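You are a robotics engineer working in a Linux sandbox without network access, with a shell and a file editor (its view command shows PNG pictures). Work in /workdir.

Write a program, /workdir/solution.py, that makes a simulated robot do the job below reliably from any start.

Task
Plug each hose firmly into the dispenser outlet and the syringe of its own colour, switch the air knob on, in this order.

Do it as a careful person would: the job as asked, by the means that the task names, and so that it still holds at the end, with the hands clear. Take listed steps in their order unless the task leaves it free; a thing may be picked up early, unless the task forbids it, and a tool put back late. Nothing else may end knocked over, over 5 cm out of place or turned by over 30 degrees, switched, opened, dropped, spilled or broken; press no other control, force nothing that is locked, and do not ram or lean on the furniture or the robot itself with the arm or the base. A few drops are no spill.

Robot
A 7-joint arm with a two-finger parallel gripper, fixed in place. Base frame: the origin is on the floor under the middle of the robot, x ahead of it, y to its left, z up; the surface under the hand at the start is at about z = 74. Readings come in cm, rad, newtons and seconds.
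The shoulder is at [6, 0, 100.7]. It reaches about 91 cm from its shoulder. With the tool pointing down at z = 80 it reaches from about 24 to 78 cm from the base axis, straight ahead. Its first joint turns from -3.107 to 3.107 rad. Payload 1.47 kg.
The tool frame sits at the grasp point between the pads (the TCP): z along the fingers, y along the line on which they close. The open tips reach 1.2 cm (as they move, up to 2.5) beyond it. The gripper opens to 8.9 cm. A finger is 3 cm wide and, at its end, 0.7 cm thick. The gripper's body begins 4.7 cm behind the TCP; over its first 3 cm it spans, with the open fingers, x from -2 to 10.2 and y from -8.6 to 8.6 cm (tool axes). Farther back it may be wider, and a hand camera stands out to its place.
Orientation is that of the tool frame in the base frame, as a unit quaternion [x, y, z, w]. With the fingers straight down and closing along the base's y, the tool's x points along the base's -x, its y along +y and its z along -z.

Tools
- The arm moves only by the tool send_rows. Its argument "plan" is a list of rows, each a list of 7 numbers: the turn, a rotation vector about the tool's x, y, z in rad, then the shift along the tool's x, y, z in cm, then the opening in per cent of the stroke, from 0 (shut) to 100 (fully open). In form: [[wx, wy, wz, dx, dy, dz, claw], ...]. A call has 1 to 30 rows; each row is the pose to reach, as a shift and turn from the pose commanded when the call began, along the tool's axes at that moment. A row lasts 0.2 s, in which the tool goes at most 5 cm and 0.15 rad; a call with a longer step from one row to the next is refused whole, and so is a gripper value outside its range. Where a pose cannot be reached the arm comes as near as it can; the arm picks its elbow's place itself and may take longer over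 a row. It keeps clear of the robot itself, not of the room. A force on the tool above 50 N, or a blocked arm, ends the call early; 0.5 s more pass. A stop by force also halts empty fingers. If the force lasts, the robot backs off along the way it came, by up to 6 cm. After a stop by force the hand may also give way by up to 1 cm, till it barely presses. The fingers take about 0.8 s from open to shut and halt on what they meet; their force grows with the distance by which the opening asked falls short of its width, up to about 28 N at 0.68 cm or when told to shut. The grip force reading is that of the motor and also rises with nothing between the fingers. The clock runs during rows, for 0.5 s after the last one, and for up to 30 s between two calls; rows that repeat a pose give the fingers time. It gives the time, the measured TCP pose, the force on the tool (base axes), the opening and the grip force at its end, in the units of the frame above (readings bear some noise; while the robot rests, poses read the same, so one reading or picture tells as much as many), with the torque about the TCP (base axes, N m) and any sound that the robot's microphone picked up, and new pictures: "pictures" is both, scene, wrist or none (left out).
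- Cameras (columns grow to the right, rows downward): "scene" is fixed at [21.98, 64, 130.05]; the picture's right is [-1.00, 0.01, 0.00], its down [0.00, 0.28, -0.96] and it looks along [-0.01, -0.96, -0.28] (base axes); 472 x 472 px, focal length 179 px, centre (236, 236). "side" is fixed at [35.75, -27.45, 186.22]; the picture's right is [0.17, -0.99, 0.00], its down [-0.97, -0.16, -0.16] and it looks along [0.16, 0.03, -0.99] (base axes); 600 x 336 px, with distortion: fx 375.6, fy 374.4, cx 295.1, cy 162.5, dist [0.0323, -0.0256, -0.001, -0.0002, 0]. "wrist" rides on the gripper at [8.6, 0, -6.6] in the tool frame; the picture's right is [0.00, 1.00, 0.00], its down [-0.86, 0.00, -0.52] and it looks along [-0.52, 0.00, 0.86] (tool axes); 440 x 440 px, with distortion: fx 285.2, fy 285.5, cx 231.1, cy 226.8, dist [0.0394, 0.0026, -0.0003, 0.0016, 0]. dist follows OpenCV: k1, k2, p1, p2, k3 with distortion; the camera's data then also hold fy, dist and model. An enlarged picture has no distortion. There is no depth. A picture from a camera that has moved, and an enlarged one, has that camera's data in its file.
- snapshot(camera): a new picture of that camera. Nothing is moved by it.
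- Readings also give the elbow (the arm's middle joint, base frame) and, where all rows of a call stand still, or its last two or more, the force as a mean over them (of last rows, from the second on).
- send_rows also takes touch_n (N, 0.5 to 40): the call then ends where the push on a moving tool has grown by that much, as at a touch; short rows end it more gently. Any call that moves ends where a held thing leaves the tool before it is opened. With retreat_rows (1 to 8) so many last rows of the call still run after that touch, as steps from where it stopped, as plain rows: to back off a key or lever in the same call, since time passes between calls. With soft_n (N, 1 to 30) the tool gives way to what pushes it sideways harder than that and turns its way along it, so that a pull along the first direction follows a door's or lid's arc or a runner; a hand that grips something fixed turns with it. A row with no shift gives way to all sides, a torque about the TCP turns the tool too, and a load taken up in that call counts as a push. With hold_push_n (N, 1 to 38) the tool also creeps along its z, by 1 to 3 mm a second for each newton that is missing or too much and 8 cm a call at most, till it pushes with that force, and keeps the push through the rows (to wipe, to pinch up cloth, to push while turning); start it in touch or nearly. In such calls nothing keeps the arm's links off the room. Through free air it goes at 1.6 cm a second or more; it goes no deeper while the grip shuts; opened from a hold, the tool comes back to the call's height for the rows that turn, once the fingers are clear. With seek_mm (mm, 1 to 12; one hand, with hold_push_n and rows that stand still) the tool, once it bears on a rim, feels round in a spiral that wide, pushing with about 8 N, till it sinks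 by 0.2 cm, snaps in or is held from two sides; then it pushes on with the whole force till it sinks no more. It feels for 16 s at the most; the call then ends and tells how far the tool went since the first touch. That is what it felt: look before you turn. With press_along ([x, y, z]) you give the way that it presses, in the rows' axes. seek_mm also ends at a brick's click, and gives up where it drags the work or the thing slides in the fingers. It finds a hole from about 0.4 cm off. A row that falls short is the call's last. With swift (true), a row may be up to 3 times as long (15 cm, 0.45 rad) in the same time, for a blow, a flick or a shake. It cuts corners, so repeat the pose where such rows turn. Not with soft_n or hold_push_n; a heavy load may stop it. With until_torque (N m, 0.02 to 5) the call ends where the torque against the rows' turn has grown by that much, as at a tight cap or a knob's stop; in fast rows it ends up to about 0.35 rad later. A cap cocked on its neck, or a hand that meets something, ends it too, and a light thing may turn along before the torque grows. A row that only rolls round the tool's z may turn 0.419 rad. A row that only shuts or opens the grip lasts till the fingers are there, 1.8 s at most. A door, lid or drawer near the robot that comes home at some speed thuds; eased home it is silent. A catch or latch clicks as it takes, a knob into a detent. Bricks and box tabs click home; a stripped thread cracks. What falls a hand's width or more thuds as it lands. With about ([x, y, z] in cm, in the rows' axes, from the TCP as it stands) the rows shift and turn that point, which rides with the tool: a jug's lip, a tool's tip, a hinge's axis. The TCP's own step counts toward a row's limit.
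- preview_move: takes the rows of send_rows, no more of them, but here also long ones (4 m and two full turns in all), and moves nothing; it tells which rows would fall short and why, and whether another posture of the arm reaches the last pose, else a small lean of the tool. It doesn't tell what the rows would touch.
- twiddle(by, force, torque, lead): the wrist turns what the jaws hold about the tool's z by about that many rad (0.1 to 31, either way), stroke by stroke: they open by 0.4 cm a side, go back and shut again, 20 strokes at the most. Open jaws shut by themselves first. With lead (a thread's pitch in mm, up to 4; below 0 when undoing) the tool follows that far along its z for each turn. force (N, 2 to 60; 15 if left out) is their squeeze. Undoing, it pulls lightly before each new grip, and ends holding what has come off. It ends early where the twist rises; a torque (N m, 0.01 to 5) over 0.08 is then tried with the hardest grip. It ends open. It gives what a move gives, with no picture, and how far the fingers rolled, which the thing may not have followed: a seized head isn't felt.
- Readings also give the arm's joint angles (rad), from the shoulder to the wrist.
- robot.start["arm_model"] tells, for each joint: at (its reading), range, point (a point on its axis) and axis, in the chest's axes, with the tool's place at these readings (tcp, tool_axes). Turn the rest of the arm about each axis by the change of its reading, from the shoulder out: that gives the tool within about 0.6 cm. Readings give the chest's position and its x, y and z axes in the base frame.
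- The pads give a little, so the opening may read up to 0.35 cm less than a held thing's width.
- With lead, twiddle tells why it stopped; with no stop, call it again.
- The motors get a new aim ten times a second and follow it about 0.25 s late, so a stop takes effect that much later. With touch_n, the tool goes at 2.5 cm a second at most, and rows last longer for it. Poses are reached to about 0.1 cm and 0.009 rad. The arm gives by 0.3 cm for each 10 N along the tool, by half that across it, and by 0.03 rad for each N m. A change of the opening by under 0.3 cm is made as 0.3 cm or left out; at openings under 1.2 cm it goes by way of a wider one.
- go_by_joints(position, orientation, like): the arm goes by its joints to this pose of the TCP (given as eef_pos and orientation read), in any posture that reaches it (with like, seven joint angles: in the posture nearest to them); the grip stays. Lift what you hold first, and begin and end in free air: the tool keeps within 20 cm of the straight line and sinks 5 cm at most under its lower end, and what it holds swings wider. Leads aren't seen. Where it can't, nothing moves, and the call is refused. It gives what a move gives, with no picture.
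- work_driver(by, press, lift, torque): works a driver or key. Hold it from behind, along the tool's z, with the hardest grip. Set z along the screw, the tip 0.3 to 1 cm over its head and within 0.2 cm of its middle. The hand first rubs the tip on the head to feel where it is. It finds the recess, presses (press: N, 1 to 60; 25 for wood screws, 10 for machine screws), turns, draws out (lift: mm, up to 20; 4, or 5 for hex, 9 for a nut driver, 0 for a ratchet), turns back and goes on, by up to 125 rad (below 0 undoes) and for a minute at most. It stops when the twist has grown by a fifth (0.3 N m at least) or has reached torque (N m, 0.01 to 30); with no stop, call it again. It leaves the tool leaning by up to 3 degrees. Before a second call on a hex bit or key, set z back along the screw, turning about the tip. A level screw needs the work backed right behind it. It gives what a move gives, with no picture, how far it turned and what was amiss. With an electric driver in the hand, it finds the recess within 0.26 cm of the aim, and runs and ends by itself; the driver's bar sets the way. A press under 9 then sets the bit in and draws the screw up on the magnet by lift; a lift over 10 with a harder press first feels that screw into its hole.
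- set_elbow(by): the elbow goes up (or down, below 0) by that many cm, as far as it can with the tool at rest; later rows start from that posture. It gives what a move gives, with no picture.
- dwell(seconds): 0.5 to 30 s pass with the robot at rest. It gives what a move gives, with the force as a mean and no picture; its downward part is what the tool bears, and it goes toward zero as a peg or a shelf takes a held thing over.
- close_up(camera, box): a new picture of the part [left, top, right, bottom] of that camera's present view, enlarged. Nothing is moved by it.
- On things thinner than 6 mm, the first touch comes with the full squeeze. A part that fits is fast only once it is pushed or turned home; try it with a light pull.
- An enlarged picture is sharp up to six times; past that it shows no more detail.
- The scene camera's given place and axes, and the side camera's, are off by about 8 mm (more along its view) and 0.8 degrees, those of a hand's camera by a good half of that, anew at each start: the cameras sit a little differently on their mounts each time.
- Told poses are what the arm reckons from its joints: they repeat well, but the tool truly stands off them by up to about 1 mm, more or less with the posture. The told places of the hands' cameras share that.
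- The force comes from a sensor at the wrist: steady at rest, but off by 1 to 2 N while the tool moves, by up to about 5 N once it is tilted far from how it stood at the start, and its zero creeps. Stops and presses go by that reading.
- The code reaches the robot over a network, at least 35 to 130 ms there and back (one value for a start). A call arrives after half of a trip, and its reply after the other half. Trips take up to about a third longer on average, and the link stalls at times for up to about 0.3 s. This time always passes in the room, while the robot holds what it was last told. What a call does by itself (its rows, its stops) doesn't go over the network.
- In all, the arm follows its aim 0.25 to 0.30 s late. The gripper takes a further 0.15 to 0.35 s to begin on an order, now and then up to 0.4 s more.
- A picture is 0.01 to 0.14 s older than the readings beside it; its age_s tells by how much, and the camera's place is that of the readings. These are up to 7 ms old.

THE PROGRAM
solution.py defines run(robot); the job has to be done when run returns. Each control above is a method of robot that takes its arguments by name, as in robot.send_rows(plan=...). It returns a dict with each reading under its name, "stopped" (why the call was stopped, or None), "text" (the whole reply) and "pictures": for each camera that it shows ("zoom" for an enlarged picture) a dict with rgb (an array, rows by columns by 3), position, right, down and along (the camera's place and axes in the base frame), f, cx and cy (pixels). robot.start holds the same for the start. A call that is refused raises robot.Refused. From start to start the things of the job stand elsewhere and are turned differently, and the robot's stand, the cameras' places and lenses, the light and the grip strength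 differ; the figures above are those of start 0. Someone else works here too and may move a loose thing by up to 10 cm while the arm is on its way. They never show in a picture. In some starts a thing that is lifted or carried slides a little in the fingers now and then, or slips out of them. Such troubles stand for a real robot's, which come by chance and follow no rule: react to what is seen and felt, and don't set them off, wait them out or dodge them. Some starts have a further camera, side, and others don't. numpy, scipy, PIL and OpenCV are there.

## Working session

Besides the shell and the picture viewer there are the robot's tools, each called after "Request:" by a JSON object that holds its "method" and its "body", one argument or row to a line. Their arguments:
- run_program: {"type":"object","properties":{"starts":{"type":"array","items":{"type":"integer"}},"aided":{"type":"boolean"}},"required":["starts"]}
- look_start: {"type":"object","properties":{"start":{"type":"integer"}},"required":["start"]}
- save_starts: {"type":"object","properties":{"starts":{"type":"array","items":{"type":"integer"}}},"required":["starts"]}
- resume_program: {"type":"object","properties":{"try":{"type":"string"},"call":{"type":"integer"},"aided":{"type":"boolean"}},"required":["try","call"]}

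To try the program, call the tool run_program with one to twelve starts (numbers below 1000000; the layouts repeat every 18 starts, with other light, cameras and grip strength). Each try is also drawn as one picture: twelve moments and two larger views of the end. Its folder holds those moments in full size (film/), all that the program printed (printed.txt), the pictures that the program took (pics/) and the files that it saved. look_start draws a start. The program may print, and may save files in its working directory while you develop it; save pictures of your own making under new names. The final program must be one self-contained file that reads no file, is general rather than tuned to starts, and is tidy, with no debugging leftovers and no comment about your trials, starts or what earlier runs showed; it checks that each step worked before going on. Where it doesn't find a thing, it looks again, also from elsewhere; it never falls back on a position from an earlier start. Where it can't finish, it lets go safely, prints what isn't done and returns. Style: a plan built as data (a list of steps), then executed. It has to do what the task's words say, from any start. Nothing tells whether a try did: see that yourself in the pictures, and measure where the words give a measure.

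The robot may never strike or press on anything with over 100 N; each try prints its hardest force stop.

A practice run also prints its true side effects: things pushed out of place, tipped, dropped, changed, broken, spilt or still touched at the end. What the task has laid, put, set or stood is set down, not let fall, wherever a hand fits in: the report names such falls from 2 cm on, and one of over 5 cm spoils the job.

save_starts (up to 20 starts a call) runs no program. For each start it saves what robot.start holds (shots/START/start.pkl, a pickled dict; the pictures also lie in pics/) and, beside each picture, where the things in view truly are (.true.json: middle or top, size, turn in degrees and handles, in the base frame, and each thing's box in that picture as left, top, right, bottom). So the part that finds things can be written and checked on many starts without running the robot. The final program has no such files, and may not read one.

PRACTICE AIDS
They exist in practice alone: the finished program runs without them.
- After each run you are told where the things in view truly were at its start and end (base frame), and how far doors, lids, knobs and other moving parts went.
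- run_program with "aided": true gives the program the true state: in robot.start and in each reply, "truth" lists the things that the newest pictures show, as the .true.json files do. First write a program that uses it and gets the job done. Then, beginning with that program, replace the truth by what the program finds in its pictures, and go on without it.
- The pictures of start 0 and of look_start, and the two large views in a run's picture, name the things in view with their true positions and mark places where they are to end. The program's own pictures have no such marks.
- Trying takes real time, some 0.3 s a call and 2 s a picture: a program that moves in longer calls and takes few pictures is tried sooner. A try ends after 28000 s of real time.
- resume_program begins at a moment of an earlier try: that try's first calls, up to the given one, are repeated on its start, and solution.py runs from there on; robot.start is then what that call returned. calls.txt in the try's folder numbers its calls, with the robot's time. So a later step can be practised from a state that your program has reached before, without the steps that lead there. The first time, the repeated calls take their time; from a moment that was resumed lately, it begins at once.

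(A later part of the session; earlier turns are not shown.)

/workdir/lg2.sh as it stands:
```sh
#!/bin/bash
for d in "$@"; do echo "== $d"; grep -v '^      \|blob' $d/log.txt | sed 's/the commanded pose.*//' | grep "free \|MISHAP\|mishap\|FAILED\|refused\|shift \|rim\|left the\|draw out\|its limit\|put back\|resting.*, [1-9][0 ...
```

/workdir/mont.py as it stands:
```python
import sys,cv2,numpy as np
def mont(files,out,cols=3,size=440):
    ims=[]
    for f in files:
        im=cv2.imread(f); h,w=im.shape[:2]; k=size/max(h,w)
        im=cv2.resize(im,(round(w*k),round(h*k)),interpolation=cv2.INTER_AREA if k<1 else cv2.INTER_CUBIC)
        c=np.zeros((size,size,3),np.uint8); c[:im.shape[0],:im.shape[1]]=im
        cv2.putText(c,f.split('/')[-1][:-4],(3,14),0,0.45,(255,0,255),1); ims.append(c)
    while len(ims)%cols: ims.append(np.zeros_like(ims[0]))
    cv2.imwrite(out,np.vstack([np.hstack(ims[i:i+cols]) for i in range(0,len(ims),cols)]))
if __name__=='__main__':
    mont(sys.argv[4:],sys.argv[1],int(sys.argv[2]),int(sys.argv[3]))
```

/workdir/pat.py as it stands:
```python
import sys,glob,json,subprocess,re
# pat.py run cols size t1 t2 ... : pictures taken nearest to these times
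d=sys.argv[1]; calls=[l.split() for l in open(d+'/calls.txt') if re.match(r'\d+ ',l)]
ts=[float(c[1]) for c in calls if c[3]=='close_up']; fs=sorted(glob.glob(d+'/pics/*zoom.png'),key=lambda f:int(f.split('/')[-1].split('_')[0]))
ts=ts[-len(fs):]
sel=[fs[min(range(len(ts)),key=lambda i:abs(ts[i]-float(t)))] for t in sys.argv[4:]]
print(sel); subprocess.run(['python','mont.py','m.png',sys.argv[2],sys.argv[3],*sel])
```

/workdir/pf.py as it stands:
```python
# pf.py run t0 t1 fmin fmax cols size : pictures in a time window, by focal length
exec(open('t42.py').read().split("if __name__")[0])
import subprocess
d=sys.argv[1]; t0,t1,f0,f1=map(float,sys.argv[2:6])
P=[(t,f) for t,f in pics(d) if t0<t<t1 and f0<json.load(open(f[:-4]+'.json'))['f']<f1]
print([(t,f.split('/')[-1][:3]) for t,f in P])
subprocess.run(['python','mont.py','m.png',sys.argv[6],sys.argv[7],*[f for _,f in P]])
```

```bash
cd /workdir; ./lg2.sh runs/048_start127 runs/048_start24 runs/048_start139 runs/048_start120 runs/048_start89 | cut -c1-200; grep -n 'gap red outlet\|red outlet home\|red outlet stiff' runs/048_start120/log.txt
```

```text
== runs/048_start127
76.4 free green syringe [-22.06 -39.12  74.78] -92 True False
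76.4 free red syringe [ -2.52 -41.6   74.77] -86 False False
109.1 FAILED bring out the plug for the second syringe the red hose cannot be reached
118.2 free yellow syringe [-18.01 -31.9   74.74] -92 True False
121.1 free green outlet [-20.67   9.31  74.78] 89 True [(True, True)]
207.8 free yellow outlet [-16.69  16.5   74.73] 89 True [(True, True)]
258.5 free red outlet [-6.29  6.67 74.8 ] 95 True [(True, False)]
262.5 FAILED plug the third outlet the red hose cannot be reached
271.5 free green syringe [-22.04 -39.29  74.77] -74 True [(True, True), (True, True), (True, True)]
336.1 free red syringe [ -2.51 -41.59  74.77] -85 False [(True, False), (True, False), (True, False)]
368.8 FAILED plug the second syringe the red hose cannot be reached
385.6 free yellow syringe [-17.83 -32.38  74.74] -69 True [(True, True), (True, True), (True, True)]
533.8 free red outlet [-6.25  6.66 74.79] 95 True [(True, False)]
537.4 FAILED check all plugs the red hose cannot be reached
543.6 FAILED switch the air on the air stays off, for no plug is home in the red syringe, red outlet
== runs/048_start24
83.8 free green syringe [-18.37 -39.52  74.76] -81 True False
83.8 free red syringe [ -4.97 -46.81  74.78] -80 False False
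   shift [ -4.76 -48.04  74.78] -80 25 1.732 0.1 [-6.87 -1.5   0.  ] 6
118.8 free red syringe [-11.85 -48.29  74.81] -84 True False
118.8 free yellow syringe [-17.51 -50.38  74.8 ] -83 True False
121.6 free green outlet [-21.15   8.09  74.77] 92 True [(True, True)]
143.9 MISHAP the plug has slid too far in the fingers
192.1 free green outlet [-20.67   8.13  74.77] 91 True [(True, True)]
214.0 MISHAP the plug has slid too far in the fingers
261.6 free green outlet [-20.18   8.11  74.77] 90 True [(F, True)]
   shift [-20.16   8.1   74.75] 90 0 1.732 0.1 [2.53 0.   0.  ] 6
290.3 free green outlet [-17.68   8.17  74.78] 80 True [(True, True)]
   draw out yellow outlet
355.5 FAILED plug the second outlet the yellow hose cannot be reached
362.4 free red outlet [-12.66   0.58  74.76] 94 True [(True, True)]
421.8 free green syringe [-19.97 -41.44  74.78] -53 True [(False, True), (False, True), (False, True)]
   shift [-19.95 -41.41  74.75] -52 25 1.732 0.1 [2.18 1.44 0.  ] 6
453.7 free green syringe [-17.65 -39.93  74.79] -75 True [(True, True), (True, True), (True, True)]
549.8 free red syringe [-12.78 -38.18  74.76] -76 True [(True, True), (True, True), (True, True)]
592.5 insert red syringe (0, 0) rim
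638.4 free yellow syringe [-16.7  -49.91  74.79] -68 True [(True, True), (True, True), (True, True)]
   ! 646.2 stopped in row 6: the force on the tool passed its limit at 50 N (the readings are from after the stop); 
646.2 MISHAP the move was stopped: stopped in row 6: the force on the tool passed its limit at 50 N (the readings are from after t
663.3 free yellow syringe [-16.71 -49.91  74.79] -68 True [(True, True), (True, True), (True, True)]
   ! 671.1 stopped in row 6: the force on the tool passed its limit at 50 N (the readings are from after the stop); 
671.1 MISHAP the move was stopped: stopped in row 6: the force on the tool passed its limit at 50 N (the readings are from after t
688.6 free yellow syringe [-16.7  -49.91  74.79] -68 True [(F, True), (True, True), (True, True)]
   draw out yellow outlet
832.4 FAILED check all plugs the yellow hose cannot be reached
835.9 FAILED switch the air on the air stays off, for no plug is home in the yellow outlet
== runs/048_start139
77.9 free green syringe [-21.58 -28.61  74.76] -104 True False
77.9 free red syringe [-21.67 -40.99  74.8 ] -98 True False
77.9 free yellow syringe [-13.98 -47.29  74.75] -79 True False
80.8 free green outlet [-12.68  18.68  74.76] 80 True [(True, True)]
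164.7 free yellow outlet [-30.15  -1.81  74.76] 114 True [(True, True)]
220.7 free red outlet [-14.52   6.85  74.75] 81 True [(True, True)]
303.6 free green syringe [-21.66 -29.34  74.75] -92 True [(False, True), (False, True), (False, True)]
   shift [-21.63 -30.04  74.75] -107 -15 1.732 0.1 [-4.26  0.03  0.  ] 6
334.3 free green syringe [-25.93 -29.67  74.75] -99 True [(False, True), (False, True), (False, True)]
341.8 MISHAP the plug does not lie free
353.7 free green syringe [-25.92 -29.65  74.75] -99 True [(F, True), (F, True), (F, True)]
   shift [-25.86 -29.64  74.75] -115 -15 1.732 0.1 [10.37 -1.43  0.  ] 6
388.9 free green syringe [-16.51 -32.02  74.76] -80 True [(False, True), (False, True), (False, True)]
   shift [-16.5  -32.    74.75] -65 12 1.732 0.1 [-3.22 -1.5   0.  ] 6
420.6 free green syringe [-19.75 -33.73  74.75] -78 True [(False, True), (False, True), (False, True)]
   shift [-15.99 -40.03  74.78] -73 25 1.732 0.1 [-8.27  4.49  0.  ] 6
455.1 free green syringe [-19.69 -33.71  74.77] -78 True [(True, True), (True, True), (True, True)]
523.6 free red syringe [-22.4  -23.3   74.76] -133 True [(True, False), (True, True), (True, True)]
   resting 0.909 [((0.976), 28)]
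   resting 0.919 [((0.974), 26)]
618.6 free yellow syringe [ -9.65 -36.35  74.74] -107 True [(True, False), (True, False), (True, False)]
618.6 FAILED plug the third syringe the yellow hose cannot be reached
669.1 free yellow syringe [ -9.68 -36.38  74.74] -107 True [(True, False), (True, False), (True, False)]
669.1 FAILED check all plugs the yellow hose cannot be reached
673.5 FAILED switch the air on the air stays off, for no plug is home in the yellow syringe
== runs/048_start120
78.4 free green syringe [-13.37 -31.05  74.75] -89 True False
78.4 free red syringe [-12.05 -38.69  74.76] -98 True False
78.4 free yellow syringe [-23.4  -37.84  74.75] -89 True False
81.4 free green outlet [-17.08  17.23  74.78] 95 True [(True, True)]
135.2 free yellow outlet [-24.13  10.52  74.74] 90 True [(True, True)]
218.8 free red outlet [-5.55  9.34 74.77] 83 True [(True, False)]
   shift [-5.44 10.04 74.75] 97 0 1.732 0.1 [-6.18  3.    0.  ] 6
250.0 free red outlet [-11.62  12.27  74.77] 96 True [(True, True)]
286.3 insert red outlet (0, 0) rim
288.1 MISHAP the plug has slid too far in the fingers
336.7 free red outlet [-11.28  12.28  74.76] 91 True [(True, True)]
373.1 insert red outlet (0, 0) rim
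374.9 MISHAP the plug has slid too far in the fingers
423.3 free red outlet [-10.96  12.31  74.76] 87 True [(True, False)]
   shift [-10.94  12.26  74.75] 86 0 1.732 0.1 [-2.19  1.5   0.  ] 6
451.4 free red outlet [-13.1   13.75  74.75] 80 True [(True, True)]
   ! 478.9 stopped in row 3: the held thing left the tool; 
484.9 insert red outlet (0, 0) rim
486.7 MISHAP the plug has slipped out
522.0 free red outlet [-7.62  6.29 74.78] 30 True [(True, False)]
   shift [-7.64  6.29 74.75] 15 52 1.732 0.1 [-3.42  6.83  0.  ] 6
556.8 free red outlet [-11.57  13.55  74.76] 70 True [(True, True)]
652.5 free green syringe [-13.37 -32.32  74.77] -39 True [(False, True), (False, True), (False, True)]
   shift [-18.07 -29.31  74.22] -26 0 0.45 0.1 [-2.55 -1.5   0.  ] 6
681.6 free green syringe [-15.96 -33.92  74.77] -39 True [(True, True), (True, True), (True, True)]
700.4 MISHAP there is no free way for the plug
734.1 free green syringe [-16.   -33.97  74.77] -38 True [(True, True), (True, True), (True, True)]
753.1 MISHAP there is no free way for the plug
785.8 free green syringe [-15.92 -33.93  74.77] -38 True [(F, True), (True, True), (True, True)]
850.9 free red syringe [-10.79 -34.93  74.76] -75 True [(True, False), (True, False), (True, False)]
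   shift [-10.44 -36.11  74.75] -60 52 1.732 0.1 [-2.6  -1.46  0.  ] 6
890.8 free red syringe [-13.59 -36.34  74.75] -76 True [(True, True), (True, True), (True, True)]
981.3 free yellow syringe [-23.45 -37.85  74.75] -79 True [(True, True), (True, True), (True, True)]
== runs/048_start89
84.5 free green syringe [ -5.95 -41.05  74.78] -87 False False
   shift [-10.82  -9.43  74.23] 58 25 0.45 0.1 [-9.79  3.95  0.  ] 6
124.7 free green syringe [ -9.71 -35.69  74.78] -74 True False
124.7 free red syringe [-11.74 -33.52  74.75] -74 True False
124.7 free yellow syringe [-26.55 -27.51  74.74] -98 True False
127.7 free green outlet [-10.84   9.19  74.78] 58 True [(False, True)]
   shift [-10.46   9.75  74.75] 57 40 1.732 0.1 [-6.98 -0.07  0.  ] 6
161.1 free green outlet [-17.67   9.15  74.77] 82 True [(True, True)]
212.1 free yellow outlet [-20.77  20.59  74.74] 83 True [(True, True)]
265.6 free red outlet [-13.25  12.91  74.76] 94 True [(True, True)]
321.5 free green syringe [ -8.81 -36.58  74.78] -62 True [(True, False), (True, False), (False, False)]
   shift [-16.16 -29.03  74.22] 124 0 0.45 0.1 [-4.45  2.85  0.  ] 6
353.5 free green syringe [-12.06 -32.11  74.77] -45 True [(False, True), (False, True), (False, True)]
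   shift [-26.19 -11.13  74.23] -94 0 0.45 0.1 [-0.    3.31  0.  ] 6
398.4 free green syringe [-13.96 -29.77  74.75] -50 True [(False, True), (False, True), (False, True)]
   shift [-12.43 -35.13  74.75] -70 40 1.732 0.1 [-8.11  0.02  0.  ] 6
432.4 free green syringe [-18.13 -28.88  74.77] -38 True [(True, True), (True, True), (True, True)]
450.8 MISHAP there is no free way for the plug
486.3 free green syringe [-18.13 -28.84  74.77] -38 True [(True, True), (True, True), (True, True)]
504.6 MISHAP there is no free way for the plug
541.4 free green syringe [-18.15 -28.86  74.77] -38 True [(F, True), (True, True), (True, True)]
558.5 MISHAP there is no free way for the plug
592.7 free green syringe [-18.12 -28.87  74.77] -39 True [(F, True), (True, True), (True, True)]
609.3 MISHAP there is no free way for the plug
643.5 free green syringe [-18.1  -28.87  74.77] -40 True [(F, True), (F, True), (True, True)]
691.4 insert green syringe (0, 0) rim
744.8 free red syringe [-20.69 -35.24  74.78] -81 True [(True, True), (True, True), (True, True)]
838.0 free yellow syringe [-26.79 -27.74  74.73] -64 True [(True, True), (True, True), (True, True)]
116:   gap red outlet [2.01 0.01 0.01] 0.0
117:   gap red outlet [1.89 0.04 0.02] 0.0
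118:   gap red outlet [ 1.9  -0.04  0.02] 0.0
144:   gap red outlet [2.03 0.01 0.01] 0.0
145:   gap red outlet [1.89 0.04 0.02] 0.0
146:   gap red outlet [ 1.9  -0.04  0.02] 0.0
167:   gap red outlet [ 1.53 -0.02 -0.23] 0.0
168:   gap red outlet [ 1.41  0.09 -0.23] 0.0
169:   gap red outlet [ 1.89 -0.04  0.02] 0.0
217:636.0 behind red outlet stiff
218:   gap red outlet [-0.12  0.03  0.  ] 0.98
376:   gap red outlet [-0.18 -0.03  0.01] 0.99
```

```bash
cd /workdir; sed -n 92,220p runs/048_start120/log.txt | grep -v blob | cut -c1-170; sed -n 370,385p runs/048_start120/log.txt
```

```text
250.0 free red outlet [-11.62  12.27  74.77] 96 True [(True, True)]
   resting 0.994 [(np.float64(0.994), 0)]
   relook [-0.06  0.04  0.01] 0.9997098408603667 [] [22.45 52.43 74.76] 49.98600855053999
   resting 0.992 [(np.float64(0.992), 0)]
   down [-0.   -0.   -0.03] [-0.3  0.4  0.4]
   width 1.68
   inspect [ 0.04 -0.01 -0.  ] [-0.   -0.02  0.01] 0.991 1.68 tip [ 0.04 -0.01  0.  ]
   carry 0 [array([-11.51,  11.24,  79.5 ]), array([-16.53,   3.37,  83.54]), array([-10.53,   3.37,  80.54])]
   inspect [-0.01 -0.   -0.  ] [ 0.   -0.03  0.02] 0.98 1.68 tip [-0.01 -0.    0.  ]
      touch [-3.76  0.37  0.83] [ 0.01 -0.03 -0.05]
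      5 [-6.4   0.14  1.2 ] [ 0.02 -0.03 -0.04] 1.48
      10 [-9.24 -0.45 -0.65] [ 0.02 -0.02 -0.06] 1.48
      14 [-11.92   0.02  -1.28] [ 0.03 -0.01 -0.05] 1.48
      4 [-6.54 -0.14  1.35] [ 0.02 -0.01 -0.06] 1.48
      0 [-0.9  -0.03 -0.02] [ 0.03 -0.01 -0.06] 1.48
286.3 insert red outlet (0, 0) rim
   inspect [ 0.2   0.03 -0.  ] [-0.   -0.03 -0.02] 0.912 1.48 tip [ 0.2   0.03 -0.  ]
   inspect [-0.06  0.04 -0.63] [32.2  -0.32 -0.17] 0.99 1.48 tip [-0.06  0.03 -0.62]
   inspect [-0.1   0.03 -0.72] [30.56 -0.15  0.07] 0.994 1.48 tip [-0.1   0.03 -0.71]
   inspect [-0.1   0.02 -0.72] [-28.55  -0.31   0.49] 0.995 1.48 tip [-0.1   0.04 -0.71]
288.1 MISHAP the plug has slid too far in the fingers
   carry 0 [array([-10.49,   3.4 ,  80.44]), array([-16.49,   3.4 ,  83.44]), array([-11.51,  11.24,  79.83])]
   ! 299.0 stopped in row 7: the force on the tool changed by as much as was asked; the commanded pose now lies on the row's line, as far along as the tool got []
   gap red outlet [2.01 0.01 0.01] 0.0
   gap red outlet [1.89 0.04 0.02] 0.0
   gap red outlet [ 1.9  -0.04  0.02] 0.0
336.7 free red outlet [-11.28  12.28  74.76] 91 True [(True, True)]
   resting 0.994 [(np.float64(0.994), 0)]
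   relook [-0.01  0.02  0.03] 0.9996988672213903 [] [22.7  52.66 74.78] 44.79815781749096
   resting 0.99 [(np.float64(0.99), 0)]
   down [-0.    0.02  0.  ] [-0.2  0.8  0.6]
   width 1.68
   inspect [ 0.04  0.01 -0.  ] [ 0.01 -0.02  0.03] 0.991 1.68 tip [0.04 0.01 0.  ]
   carry 0 [array([-11.24,  11.23,  79.5 ]), array([-16.51,   3.37,  83.59]), array([-10.51,   3.37,  80.59])]
   inspect [-0.01  0.   -0.  ] [ 0.01 -0.03  0.03] 0.979 1.72 tip [-0.01  0.01  0.  ]
      touch [-4.53 -0.12  1.28] [ 0.04 -0.03 -0.09]
      5 [-3.71 -0.14 -0.63] [ 0.03 -0.02 -0.07] 1.48
      10 [-10.77  -0.05   0.6 ] [ 0.03 -0.02 -0.08] 1.48
      14 [-12.83   0.87  -0.76] [ 0.03 -0.02 -0.08] 1.48
      4 [-4.48 -0.36  0.32] [ 0.03 -0.01 -0.06] 1.48
      0 [-0.98 -0.01  0.21] [ 0.03  0.02 -0.06] 1.48
373.1 insert red outlet (0, 0) rim
   inspect [ 0.18  0.05 -0.  ] [-0.   -0.03 -0.04] 0.915 1.48 tip [0.18 0.04 0.  ]
   inspect [-0.04  0.06 -0.54] [33.21 -0.39 -0.06] 0.984 1.48 tip [-0.04  0.05 -0.52]
   inspect [-0.11  0.05 -0.7 ] [33.9  -0.25  0.17] 0.991 1.48 tip [-0.11  0.05 -0.69]
   inspect [-0.12  0.03 -0.72] [-24.48  -0.37   0.45] 0.994 1.48 tip [-0.12  0.05 -0.71]
374.9 MISHAP the plug has slid too far in the fingers
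   carry 0 [array([-10.45,   3.38,  80.45]), array([-16.45,   3.38,  83.45]), array([-11.24,  11.23,  79.88])]
   ! 385.9 stopped in row 7: the force on the tool changed by as much as was asked; the commanded pose now lies on the row's line, as far along as the tool got []
   gap red outlet [2.03 0.01 0.01] 0.0
   gap red outlet [1.89 0.04 0.02] 0.0
   gap red outlet [ 1.9  -0.04  0.02] 0.0
423.3 free red outlet [-10.96  12.31  74.76] 87 True [(True, False)]
   resting 0.993 [(np.float64(0.993), 0)]
   shift [-10.94  12.26  74.75] 86 0 1.732 0.1 [-2.19  1.5   0.  ] 6
   down [0.02 0.02 0.08] [0.  0.6 1. ]
   width 1.72
451.4 free red outlet [-13.1   13.75  74.75] 80 True [(True, True)]
   resting 0.994 [(np.float64(0.994), 0)]
   relook [-0.05  0.01 -0.02] 0.9991972457606568 [] [20.37 52.39 74.73] 35.4477658725594
   resting 0.989 [(np.float64(0.989), 0)]
   down [ 0.02  0.01 -0.04] [-0.5  0.7  0.5]
   width 1.68
   inspect [ 0.04  0.   -0.  ] [ 0.   -0.02  0.02] 0.989 1.68 tip [0.04 0.   0.  ]
   carry 0 [array([-13.27,  12.69,  79.5 ]), array([-16.54,   3.37,  83.54]), array([-10.54,   3.37,  80.54])]
   inspect [-0.01  0.   -0.  ] [ 0.   -0.03  0.03] 0.98 1.72 tip [-0.01  0.    0.  ]
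   ! 478.9 stopped in row 3: the held thing left the tool; the commanded pose is now the measured one []
484.9 insert red outlet (0, 0) rim
486.7 MISHAP the plug has slipped out
   gap red outlet [ 1.53 -0.02 -0.23] 0.0
   gap red outlet [ 1.41  0.09 -0.23] 0.0
   gap red outlet [ 1.89 -0.04  0.02] 0.0
522.0 free red outlet [-7.62  6.29 74.78] 30 True [(True, False)]
   resting 0.993 [(np.float64(0.993), 0)]
   shift [-7.64  6.29 74.75] 15 52 1.732 0.1 [-3.42  6.83  0.  ] 6
   down [-0.02  0.02  0.04] [0.  1.3 1. ]
   width 1.72
   via hub
556.8 free red outlet [-11.57  13.55  74.76] 70 True [(True, True)]
   resting 0.993 [(np.float64(0.993), 0)]
   relook [-0.04  0.03  0.  ] 0.9993751588556841 [] [21.57 53.33 74.75] 25.362199932868435
   resting 0.99 [(np.float64(0.99), 0)]
   down [ 0.06  0.   -0.04] [-0.2  0.6  0.7]
   width 1.68
   inspect [ 0.04 -0.   -0.  ] [ 0.   -0.02  0.02] 0.989 1.68 tip [ 0.04 -0.    0.  ]
   carry 0 [array([-11.99,  12.6 ,  79.5 ]), array([-16.51,   3.37,  83.55]), array([-10.51,   3.37,  80.55])]
   inspect [-0.01 -0.   -0.  ] [ 0.   -0.03  0.02] 0.981 1.72 tip [-0.01 -0.    0.  ]
      touch [-2.97 -0.66  1.22] [0.1  0.05 0.06]
      5 [-4.28  0.15  0.52] [0.17 0.02 0.04] 1.68
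      10 [-7.65  0.3  -1.51] [0.24 0.02 0.06] 1.68
      14 [-11.68   0.52  -1.04] [0.31 0.03 0.06] 1.68
      18 [-16.1    0.16  -0.39] [0.43 0.02 0.04] 1.68
      22 [-19.18  -0.13  -1.43] [0.46 0.02 0.05] 1.68
      25 [-23.19   0.54  -1.27] [0.5  0.03 0.04] 1.68
      28 [-27.08   0.14  -0.75] [0.55 0.04 0.04] 1.68
      31 [-28.77   0.31  -1.16] [0.62 0.01 0.11] 1.68
      33 [-29.14   0.68  -0.54] [0.8  0.02 0.19] 1.68
      4 [-4.73 -0.05  1.78] [1.03 0.03 0.25] 1.68
      0 [-0.82 -0.37  0.33] [1.02 0.04 0.24] 1.68
599.1 insert red outlet (0, 0) stiff
   ferrule 0.6
      touch [-4.79  0.17  0.39] [-0.03  0.08 -0.04]
      8 [-8.09  0.57  0.4 ] [-0.03  0.08 -0.06] 0.6
      15 [-12.93   0.94  -1.01] [-0.03  0.08 -0.05] 0.56
      22 [-18.47   2.05  -3.05] [ 0.15  0.04 -0.05] 0.36
      27 [-23.27   2.69  -5.22] [0.17 0.01 0.  ] 0.36
      31 [-28.96   2.87  -6.03] [ 0.23  0.01 -0.01] 0.36
      rocked [-27.74   2.94  -6.26] [ 0.3  -0.01 -0.02] 0.36
      35 [-33.13   3.09  -7.06] [ 0.3  -0.02 -0.02] 0.36
      rocked [-29.95   2.51 -10.01] [ 0.45  0.01 -0.06] 0.36
      38 [-37.21   3.06 -10.23] [ 0.45  0.01 -0.05] 0.36
      rocked [-34.65   2.72 -13.21] [ 0.55 -0.01 -0.13] 0.36
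      41 [-40.06   2.96 -13.99] [ 0.55 -0.03 -0.12] 0.36
      rocked [-35.89   3.03 -17.78] [ 0.7  -0.06 -0.2 ] 0.36
      4 [-10.46   0.06   0.02] [ 0.54 -0.01 -0.57] 0.29
      0 [-4.39 -0.33  0.16] [ 0.37  0.01 -0.74] 0.29
636.0 behind red outlet stiff
   gap red outlet [-0.12  0.03  0.  ] 0.98
      0 [ 0.71 -0.96 -1.06] [-0.1  -0.08 -0.17] 0.68
1047.5 behind yellow syringe home
   gap yellow syringe [0.07 0.1  0.04] 0.99
   gap red syringe [ 0.02  0.1  -0.01] 1.0
   gap yellow syringe [0.05 0.09 0.05] 0.99
   gap green syringe [ 0.05  0.07 -0.  ] 0.99
   gap red outlet [-0.18 -0.03  0.01] 0.99
   gap yellow outlet [-0.11 -0.03 -0.  ] 1.0
   gap green outlet [-0.04  0.04 -0.01] 1.0
   knob width 3.16 [-1.24 -0.47  1.44] 90.27458354149006
   turned [0.18, -0.08, 0.58] [ 0.2 -0.1  1.1] None
   left -0.4242036705182305
```

```bash
cd /workdir; awk '/^121.6 free/,/^362.4 free/' runs/048_start24/log.txt | cut -c1-190; awk '/^638.4 free/,/^688.6 free/' runs/048_start24/log.txt | cut -c1-190; awk '$2>636 && $2<650' runs/048_start24/calls.txt
```

```text
121.6 free green outlet [-21.15   8.09  74.77] 92 True [(True, True)]
   resting 0.99 [(np.float64(0.99), 0)]
    blob green [32.87 35.68 74.75] 137 overlap 0.99 [0.33 0.  ]
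   relook [-0.02 -0.04 -0.  ] 0.9999658688004838 [] [32.87 35.68 74.75] 47.375743885386555
   resting 0.992 [(np.float64(0.992), 0)]
   down [ 0.07 -0.04 -0.04] [ 0.2  0.2 -0.3]
   width 1.73
   inspect [ 0.04  0.01 -0.  ] [ 0.01 -0.02  0.06] 0.991 1.73 tip [0.04 0.01 0.  ]
   carry 0 [array([-21.09,   6.94,  79.5 ]), array([-16.6 ,  -8.18,  83.54]), array([-10.6 ,  -8.18,  80.54])]
   inspect [ 0.19 -0.04 -0.  ] [ 0.03 -0.02  0.07] 0.907 1.48 tip [ 0.19 -0.04 -0.  ]
   inspect [-0.03 -0.04 -0.55] [24.41 -0.33 -0.33] 0.989 1.48 tip [-0.03 -0.06 -0.54]
   inspect [-0.06 -0.05 -0.61] [23.82 -0.24 -0.28] 0.994 1.48 tip [-0.06 -0.06 -0.61]
   inspect [-0.07 -0.06 -0.63] [-35.68  -0.13   0.09] 0.994 1.48 tip [-0.07 -0.05 -0.63]
143.9 MISHAP the plug has slid too far in the fingers
   carry 0 [array([-10.58,  -8.16,  80.51]), array([-16.58,  -8.16,  83.51]), array([-21.09,   6.94,  79.82])]
   ! 154.9 stopped in row 8: the force on the tool changed by as much as was asked; the commanded pose now lies on the row's line, as far along as the tool got []
   gap green outlet [ 2.   -0.01  0.01] 0.0
   gap green outlet [1.87 0.04 0.03] 0.0
   gap green outlet [ 1.89 -0.04  0.03] 0.0
    blob green [33.18 36.06 74.77] 136 overlap 0.9 [0.41 0.  ]
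    blob red [44.14 36.4  74.76] 138 overlap 0.93 [0.35 0.  ]
    blob yellow [36.47 23.11 74.74] 161 overlap 0.93 [0.34 0.  ]
192.1 free green outlet [-20.67   8.13  74.77] 91 True [(True, True)]
   resting 0.991 [(np.float64(0.991), 0)]
    blob green [33.17 36.07 74.75] 136 overlap 0.99 [0.33 0.  ]
   relook [-0.01 -0.02 -0.  ] 0.9999220707406312 [] [33.17 36.07 74.75] 45.962505731161826
   resting 0.99 [(np.float64(0.99), 0)]
   down [0.02 0.01 0.01] [0.1 0.2 0.1]
   width 1.68
   inspect [-0. -0. -0.] [ 0.   -0.01  0.03] 0.994 1.68 tip [-0.  0.  0.]
   carry 0 [array([-20.63,   7.04,  79.5 ]), array([-16.51,  -8.18,  83.6 ]), array([-10.51,  -8.18,  80.6 ])]
   inspect [ 0.23 -0.   -0.  ] [ 0.01 -0.03  0.02] 0.909 1.48 tip [ 0.23 -0.   -0.  ]
   inspect [-0.    0.01 -0.58] [29.37 -0.26 -0.22] 0.989 1.48 tip [-0.   -0.   -0.57]
   inspect [-0.04 -0.   -0.65] [27.88 -0.13 -0.06] 0.994 1.48 tip [-0.04 -0.01 -0.64]
   inspect [-0.04 -0.01 -0.66] [-31.07  -0.2    0.36] 0.996 1.48 tip [-0.04  0.   -0.65]
214.0 MISHAP the plug has slid too far in the fingers
   carry 0 [array([-10.49,  -8.13,  80.63]), array([-16.49,  -8.13,  83.63]), array([-20.63,   7.04,  79.88])]
   ! 224.4 stopped in row 7: the force on the tool changed by as much as was asked; the commanded pose now lies on the row's line, as far along as the tool got []
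   gap green outlet [ 2.   -0.02  0.02] 0.0
   gap green outlet [1.87 0.04 0.03] 0.0
   gap green outlet [ 1.89 -0.03  0.02] 0.0
    blob green [33.54 36.39 74.77] 135 overlap 0.93 [0.42 0.  ]
    blob red [44.16 36.44 74.76] 138 overlap 0.94 [0.33 0.  ]
    blob yellow [35.56 21.42 74.74] 160 overlap 0.92 [0.33 0.  ]
261.6 free green outlet [-20.18   8.11  74.77] 90 True [(np.False_, True)]
   resting 0.99 [(np.float64(0.99), 0)]
   shift [-20.16   8.1   74.75] 90 0 1.732 0.1 [2.53 0.   0.  ] 6
   down [-0.   -0.02  0.02] [0.1 0.1 0.1]
   width 1.68
    blob green [35.27 38.2  74.78] 125 overlap 0.92 [0.4 0. ]
    blob red [44.12 36.4  74.76] 138 overlap 0.92 [0.35 0.  ]
    blob yellow [35.52 21.38 74.74] 159 overlap 0.9 [0.36 0.  ]
290.3 free green outlet [-17.68   8.17  74.78] 80 True [(True, True)]
   resting 0.989 [(np.float64(0.989), 0)]
    blob green [35.32 38.19 74.74] 124 overlap 0.99 [0.33 0.  ]
   relook [ 0.02 -0.03 -0.01] 0.9997551321020496 [] [35.32 38.19 74.74] 34.488388293250324
   resting 0.991 [(np.float64(0.991), 0)]
   down [ 0.01  0.06 -0.02] [ 0.3 -0.1  0.1]
   width 1.68
   inspect [ 0.07 -0.01 -0.  ] [-0.   -0.02  0.  ] 0.993 1.68 tip [ 0.07 -0.01  0.  ]
   carry 0 [array([-17.8,   7.1,  79.5]), array([-16.52,  -8.18,  83.57]), array([-10.52,  -8.18,  80.57])]
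   inspect [-0.01 -0.   -0.  ] [ 0.   -0.02  0.01] 0.983 1.68 tip [-0.01 -0.    0.  ]
      touch [-3.46 -1.64  0.74] [ 0.25 -0.05  0.05]
      5 [-3.62 -0.1  -0.17] [ 0.3  -0.04  0.06] 1.68
      10 [-7.5  -0.08 -0.86] [ 0.41 -0.04  0.04] 1.68
      14 [-10.6    0.14  -1.61] [ 0.5  -0.04  0.04] 1.68
      18 [-15.62  -0.51  -0.42] [ 0.61 -0.03  0.07] 1.68
      22 [-14.16  -1.09  -4.48] [ 0.91 -0.03  0.05] 1.68
   ! 328.9 None ['heard: snap']
      4 [-4.93  0.13  0.78] [ 0.93 -0.03  0.05] 1.68
      0 [-1.11  0.93  0.3 ] [ 0.92 -0.04  0.04] 1.68
      -4 [4.15 2.03 0.45] [ 0.92 -0.04  0.05] 1.68
      0 [ 1.02 -1.47 -0.65] [ 0.92 -0.03  0.04] 1.68
332.6 insert green outlet (0, 0) home
   draw out yellow outlet
    blob red [44.18 36.48 74.76] 139 overlap 0.97 [0.33 0.  ]
355.5 FAILED plug the second outlet the yellow hose cannot be reached
    blob red [44.18 36.38 74.76] 139 overlap 0.94 [0.32 0.  ]
362.4 free red outlet [-12.66   0.58  74.76] 94 True [(True, True)]
638.4 free yellow syringe [-16.7  -49.91  74.79] -68 True [(True, True), (True, True), (True, True)]
   resting 0.986 [(np.float64(0.986), 0)]
   via hub
   ! 646.2 stopped in row 6: the force on the tool passed its limit at 50 N (the readings are from after the stop); the commanded pose is now the measured one []
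646.2 MISHAP the move was stopped: stopped in row 6: the force on the tool passed its limit at 50 N (the readings are from after the stop); the commanded pose is now the measured one
    blob yellow [77.   -2.2  74.79] -23 overlap 0.92 [0.39 0.  ]
    blob green [59.39 46.04 74.74] 174 overlap 0.55 [0. 0.]
663.3 free yellow syringe [-16.71 -49.91  74.79] -68 True [(True, True), (True, True), (True, True)]
   resting 0.985 [(np.float64(0.985), 0)]
   via hub
   ! 671.1 stopped in row 6: the force on the tool passed its limit at 50 N (the readings are from after the stop); the commanded pose is now the measured one []
671.1 MISHAP the move was stopped: stopped in row 6: the force on the tool passed its limit at 50 N (the readings are from after the stop); the commanded pose is now the measured one
    blob yellow [77.01 -2.19 74.79] -23 overlap 0.9 [0.39 0.  ]
    blob green [58.98 46.13 74.75] -169 overlap 0.55 [0. 0.]
688.6 free yellow syringe [-16.7  -49.91  74.79] -68 True [(np.False_, True), (True, True), (True, True)]
377 636.8 s go_by_joints
378 638.4 s send_rows
379 638.5 s close_up
380 639.0 s close_up
381 641.5 s go_by_joints
382 644.5 s go_by_joints
383 646.2 s send_rows
384 647.6 s send_rows
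385 649.3 s send_rows
```

View /workdir/runs/048_start24/film.png

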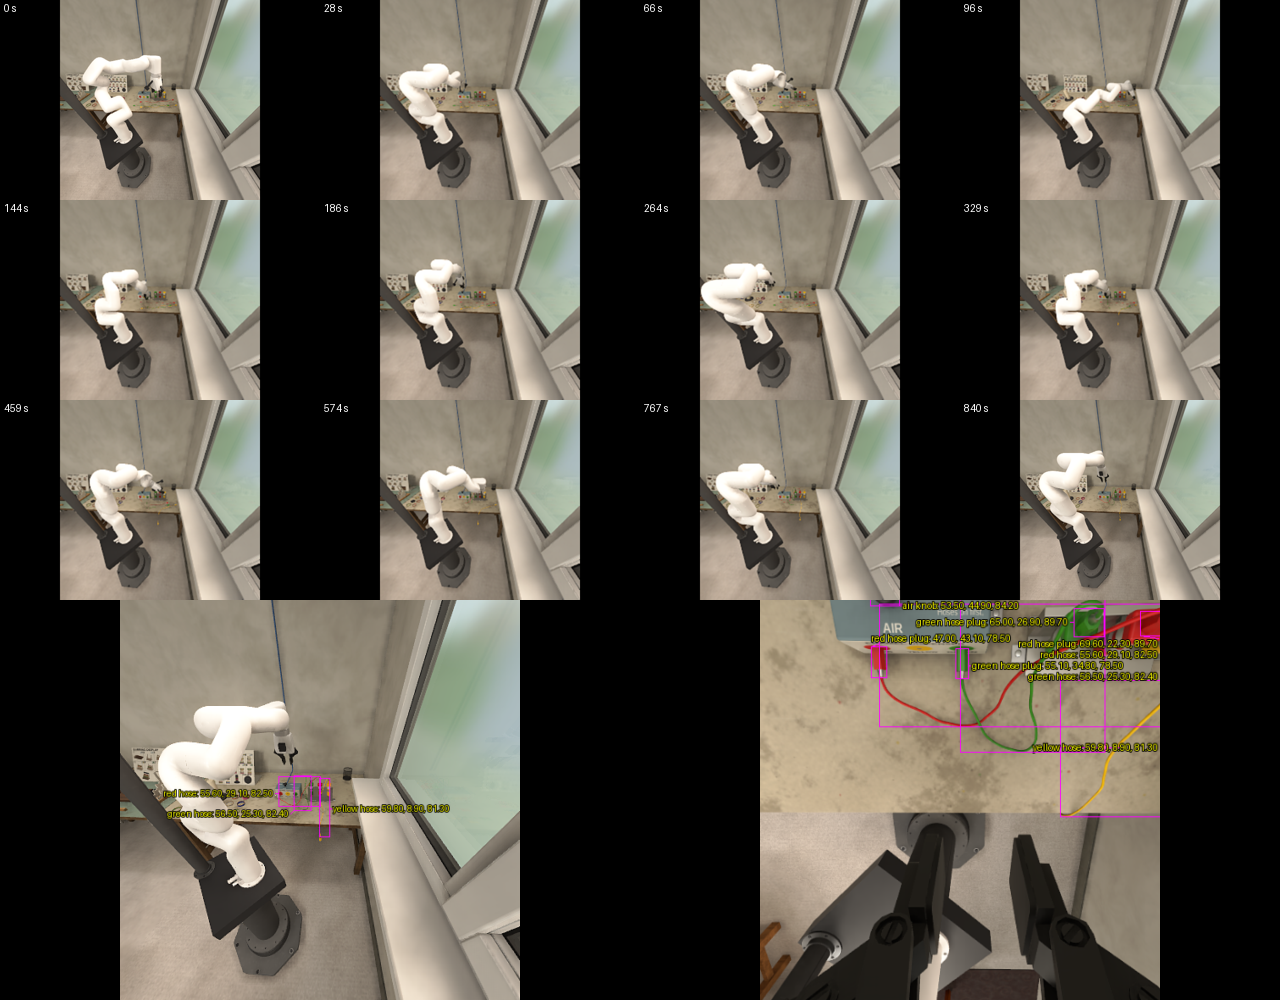

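```bash
cd /workdir; python pat.py runs/048_start127 3 520 76.4 258.5 262.5; cp m.png m1.png; python pf.py runs/048_start139 600 620 0 9000 3 520; cp m.png m2.png; python pf.py runs/048_start24 335 356 0 9000 3 520; cat t42.py | head -60; cat t61.py; cat snaps.py
```

```text
['runs/048_start127/pics/057_zoom.png', 'runs/048_start127/pics/171_zoom.png', 'runs/048_start127/pics/175_zoom.png']
[(608.4, '411'), (612.1, '413'), (614.9, '415'), (618.6, '418'), (618.8, '419')]
[(341.1, '226'), (343.4, '228'), (346.2, '230'), (350.1, '234'), (353.8, '237'), (355.6, '239')]
import json,sys,glob,re
from PIL import Image
exec(open('offp.py').read())
np.set_printoptions(precision=1,suppress=True,linewidth=200)
def loadv(f,job):
    d=json.load(open(f[:-4]+'.json')); d['rgb']=np.array(Image.open(f).convert('RGB')); return job.bench.hide(View(d,job.eye.mount,job.eye.gain))
def pics(d):
    calls=[l.split() for l in open(d+'/calls.txt') if re.match(r'\d+ ',l)]
    ts=[float(c[1]) for c in calls if c[3]=='close_up']; fs=sorted(glob.glob(d+'/pics/*zoom.png'),key=lambda f:int(f.split('/')[-1].split('_')[0]))
    return list(zip(ts[-len(fs):],fs))
if __name__=='__main__':
  for d in sorted(glob.glob('runs/03[3456]_*')+glob.glob('runs/042_*')):
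    n=int(d.split('start')[1])%18; job=mkjob(n,d+'/cal.pkl'); P=pics(d); t=None; k=0
    for l in open(d+'/log.txt'):
        m=re.match(r'([\d.]+) free',l)
        if m: t=float(m[1]); k=0
        m=re.match(r'\s+crossings (\w+) (\w+) \[(.*?)\] \[.*?\] (.*)',l)
        if m:
            k+=1; i=min(range(len(P)),key=lambda i:abs(P[i][0]-t-0.05))
            while json.load(open(P[i][1][:-4]+'.json'))['f']>300: i-=1
            while json.load(open(P[i+1][1][:-4]+'.json'))['f']<300: i+=1
            v=loadv(P[i+k][1],job); p=job.bench.frame(np.array(m[3].split(),float))
            new=[np.array([np.linalg.norm(c-p) for c in find_crossings(v,*pair)]) for pair in ((m[2],m[1]),(m[1],m[2]))]
            print(d[5:],t,P[i+k][1].split('/')[-1],m[1],m[2],m[4],'->',*new)
exec(open('t42.py').read().split("if __name__")[0])
d='runs/043_start79'; job=mkjob(7,d+'/cal.pkl'); b=job.bench; pilot=job.pilot
for s in b.sockets:
    if s.kind=='outlet' or s.colour=='green': s.state='home'
def note(*a): print(*a)
v=loadv(f'{d}/pics/384_zoom.png',job); plug=[p for p in find_plugs(v,'red')][0]
c=loadv(f'{d}/pics/385_zoom.png',job); h=loadv(f'{d}/pics/388_zoom.png',job)
p=fit_resting([c],'red',plug); print(tilt_of(p)/DEG); p=fit_resting([c,h],'red',plug); print(tilt_of(p)/DEG)
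def raw(f):
    dd=json.load(open(f[:-4]+'.json')); dd['rgb']=np.array(Image.open(f).convert('RGB')); return View(dd,job.eye.mount,job.eye.gain)
pilot.canopy=Canopy(b,[raw(f'{d}/pics/{n}_zoom.png') for n in (419,421,423)],['green'])
v=loadv(f'{d}/pics/426_zoom.png',job); plug=find_plugs(v,'red')[0]
s=[s for s in b.of('syringe') if s.colour=='red'][0]
job.arm.open_to=lambda w:1/0
try: print(job.make_way(s,plug,v))
except ZeroDivisionError: print('moves')
for d,n,c,ks in (('runs/044_start79',7,'red',None),('runs/043_start92',2,'yellow',None),('runs/042_start66',12,'green',None)):
    job=mkjob(n,'runs/043_start79/cal.pkl' if n==7 else d+'/cal.pkl'); note=lambda *a:None
    P=pics(d)
    for (t,f),(t2,f2) in zip(P,P[1:]):
        if json.load(open(f[:-4]+'.json'))['f']<400 and json.load(open(f2[:-4]+'.json'))['f']>900 and t2-t<2:
            v=loadv(f,job)
            for plug in find_plugs(v,c):
                T=Tangle(v,c,plug); print(d[5:],t,f[-12:-9],job.bench.frame.local(plug.p),round(T.share(T.others, plug([[x, 0, 0.4] for x in np.arange(-2.8, TIP, 0.1)])),2))
import glob,re,sys
for f in sorted(sum([glob.glob(a+'/log.txt') for a in sys.argv[1:]],[])):
    out=[];seq=[];snap=None;peak=0
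    for l in open(f):
        m=re.match(r'\s{6}(-?\d+) \[\s*(\S+)\s+(\S+)\s+(\S+?)\s*\] \[\s*(\S+)\s+(\S+)\s+(\S+?)\s*\] (\S+)',l)
        if 'touch [' in l: seq=[];snap=None
        if 'snap' in l: snap=len(seq)
        if m: seq.append([float(x) for x in m.groups()])
        m=re.match(r'[\d.]+ (insert|behind) (\w+) (\w+) .*?(\w+)$',l)
        if m:
            k=1 if m[3]=='outlet' else 3
            pk=max([abs(s[k]) for s in (seq[:snap+1] if snap is not None else seq)],default=0)
            out.append(f"{'' if m[1]=='insert' else 'B'}{m[3][0]}{m[2][0]}:{m[4][0]}{pk:.0f}")
            seq=[]
    print(f[5:-8],' '.join(out))
```

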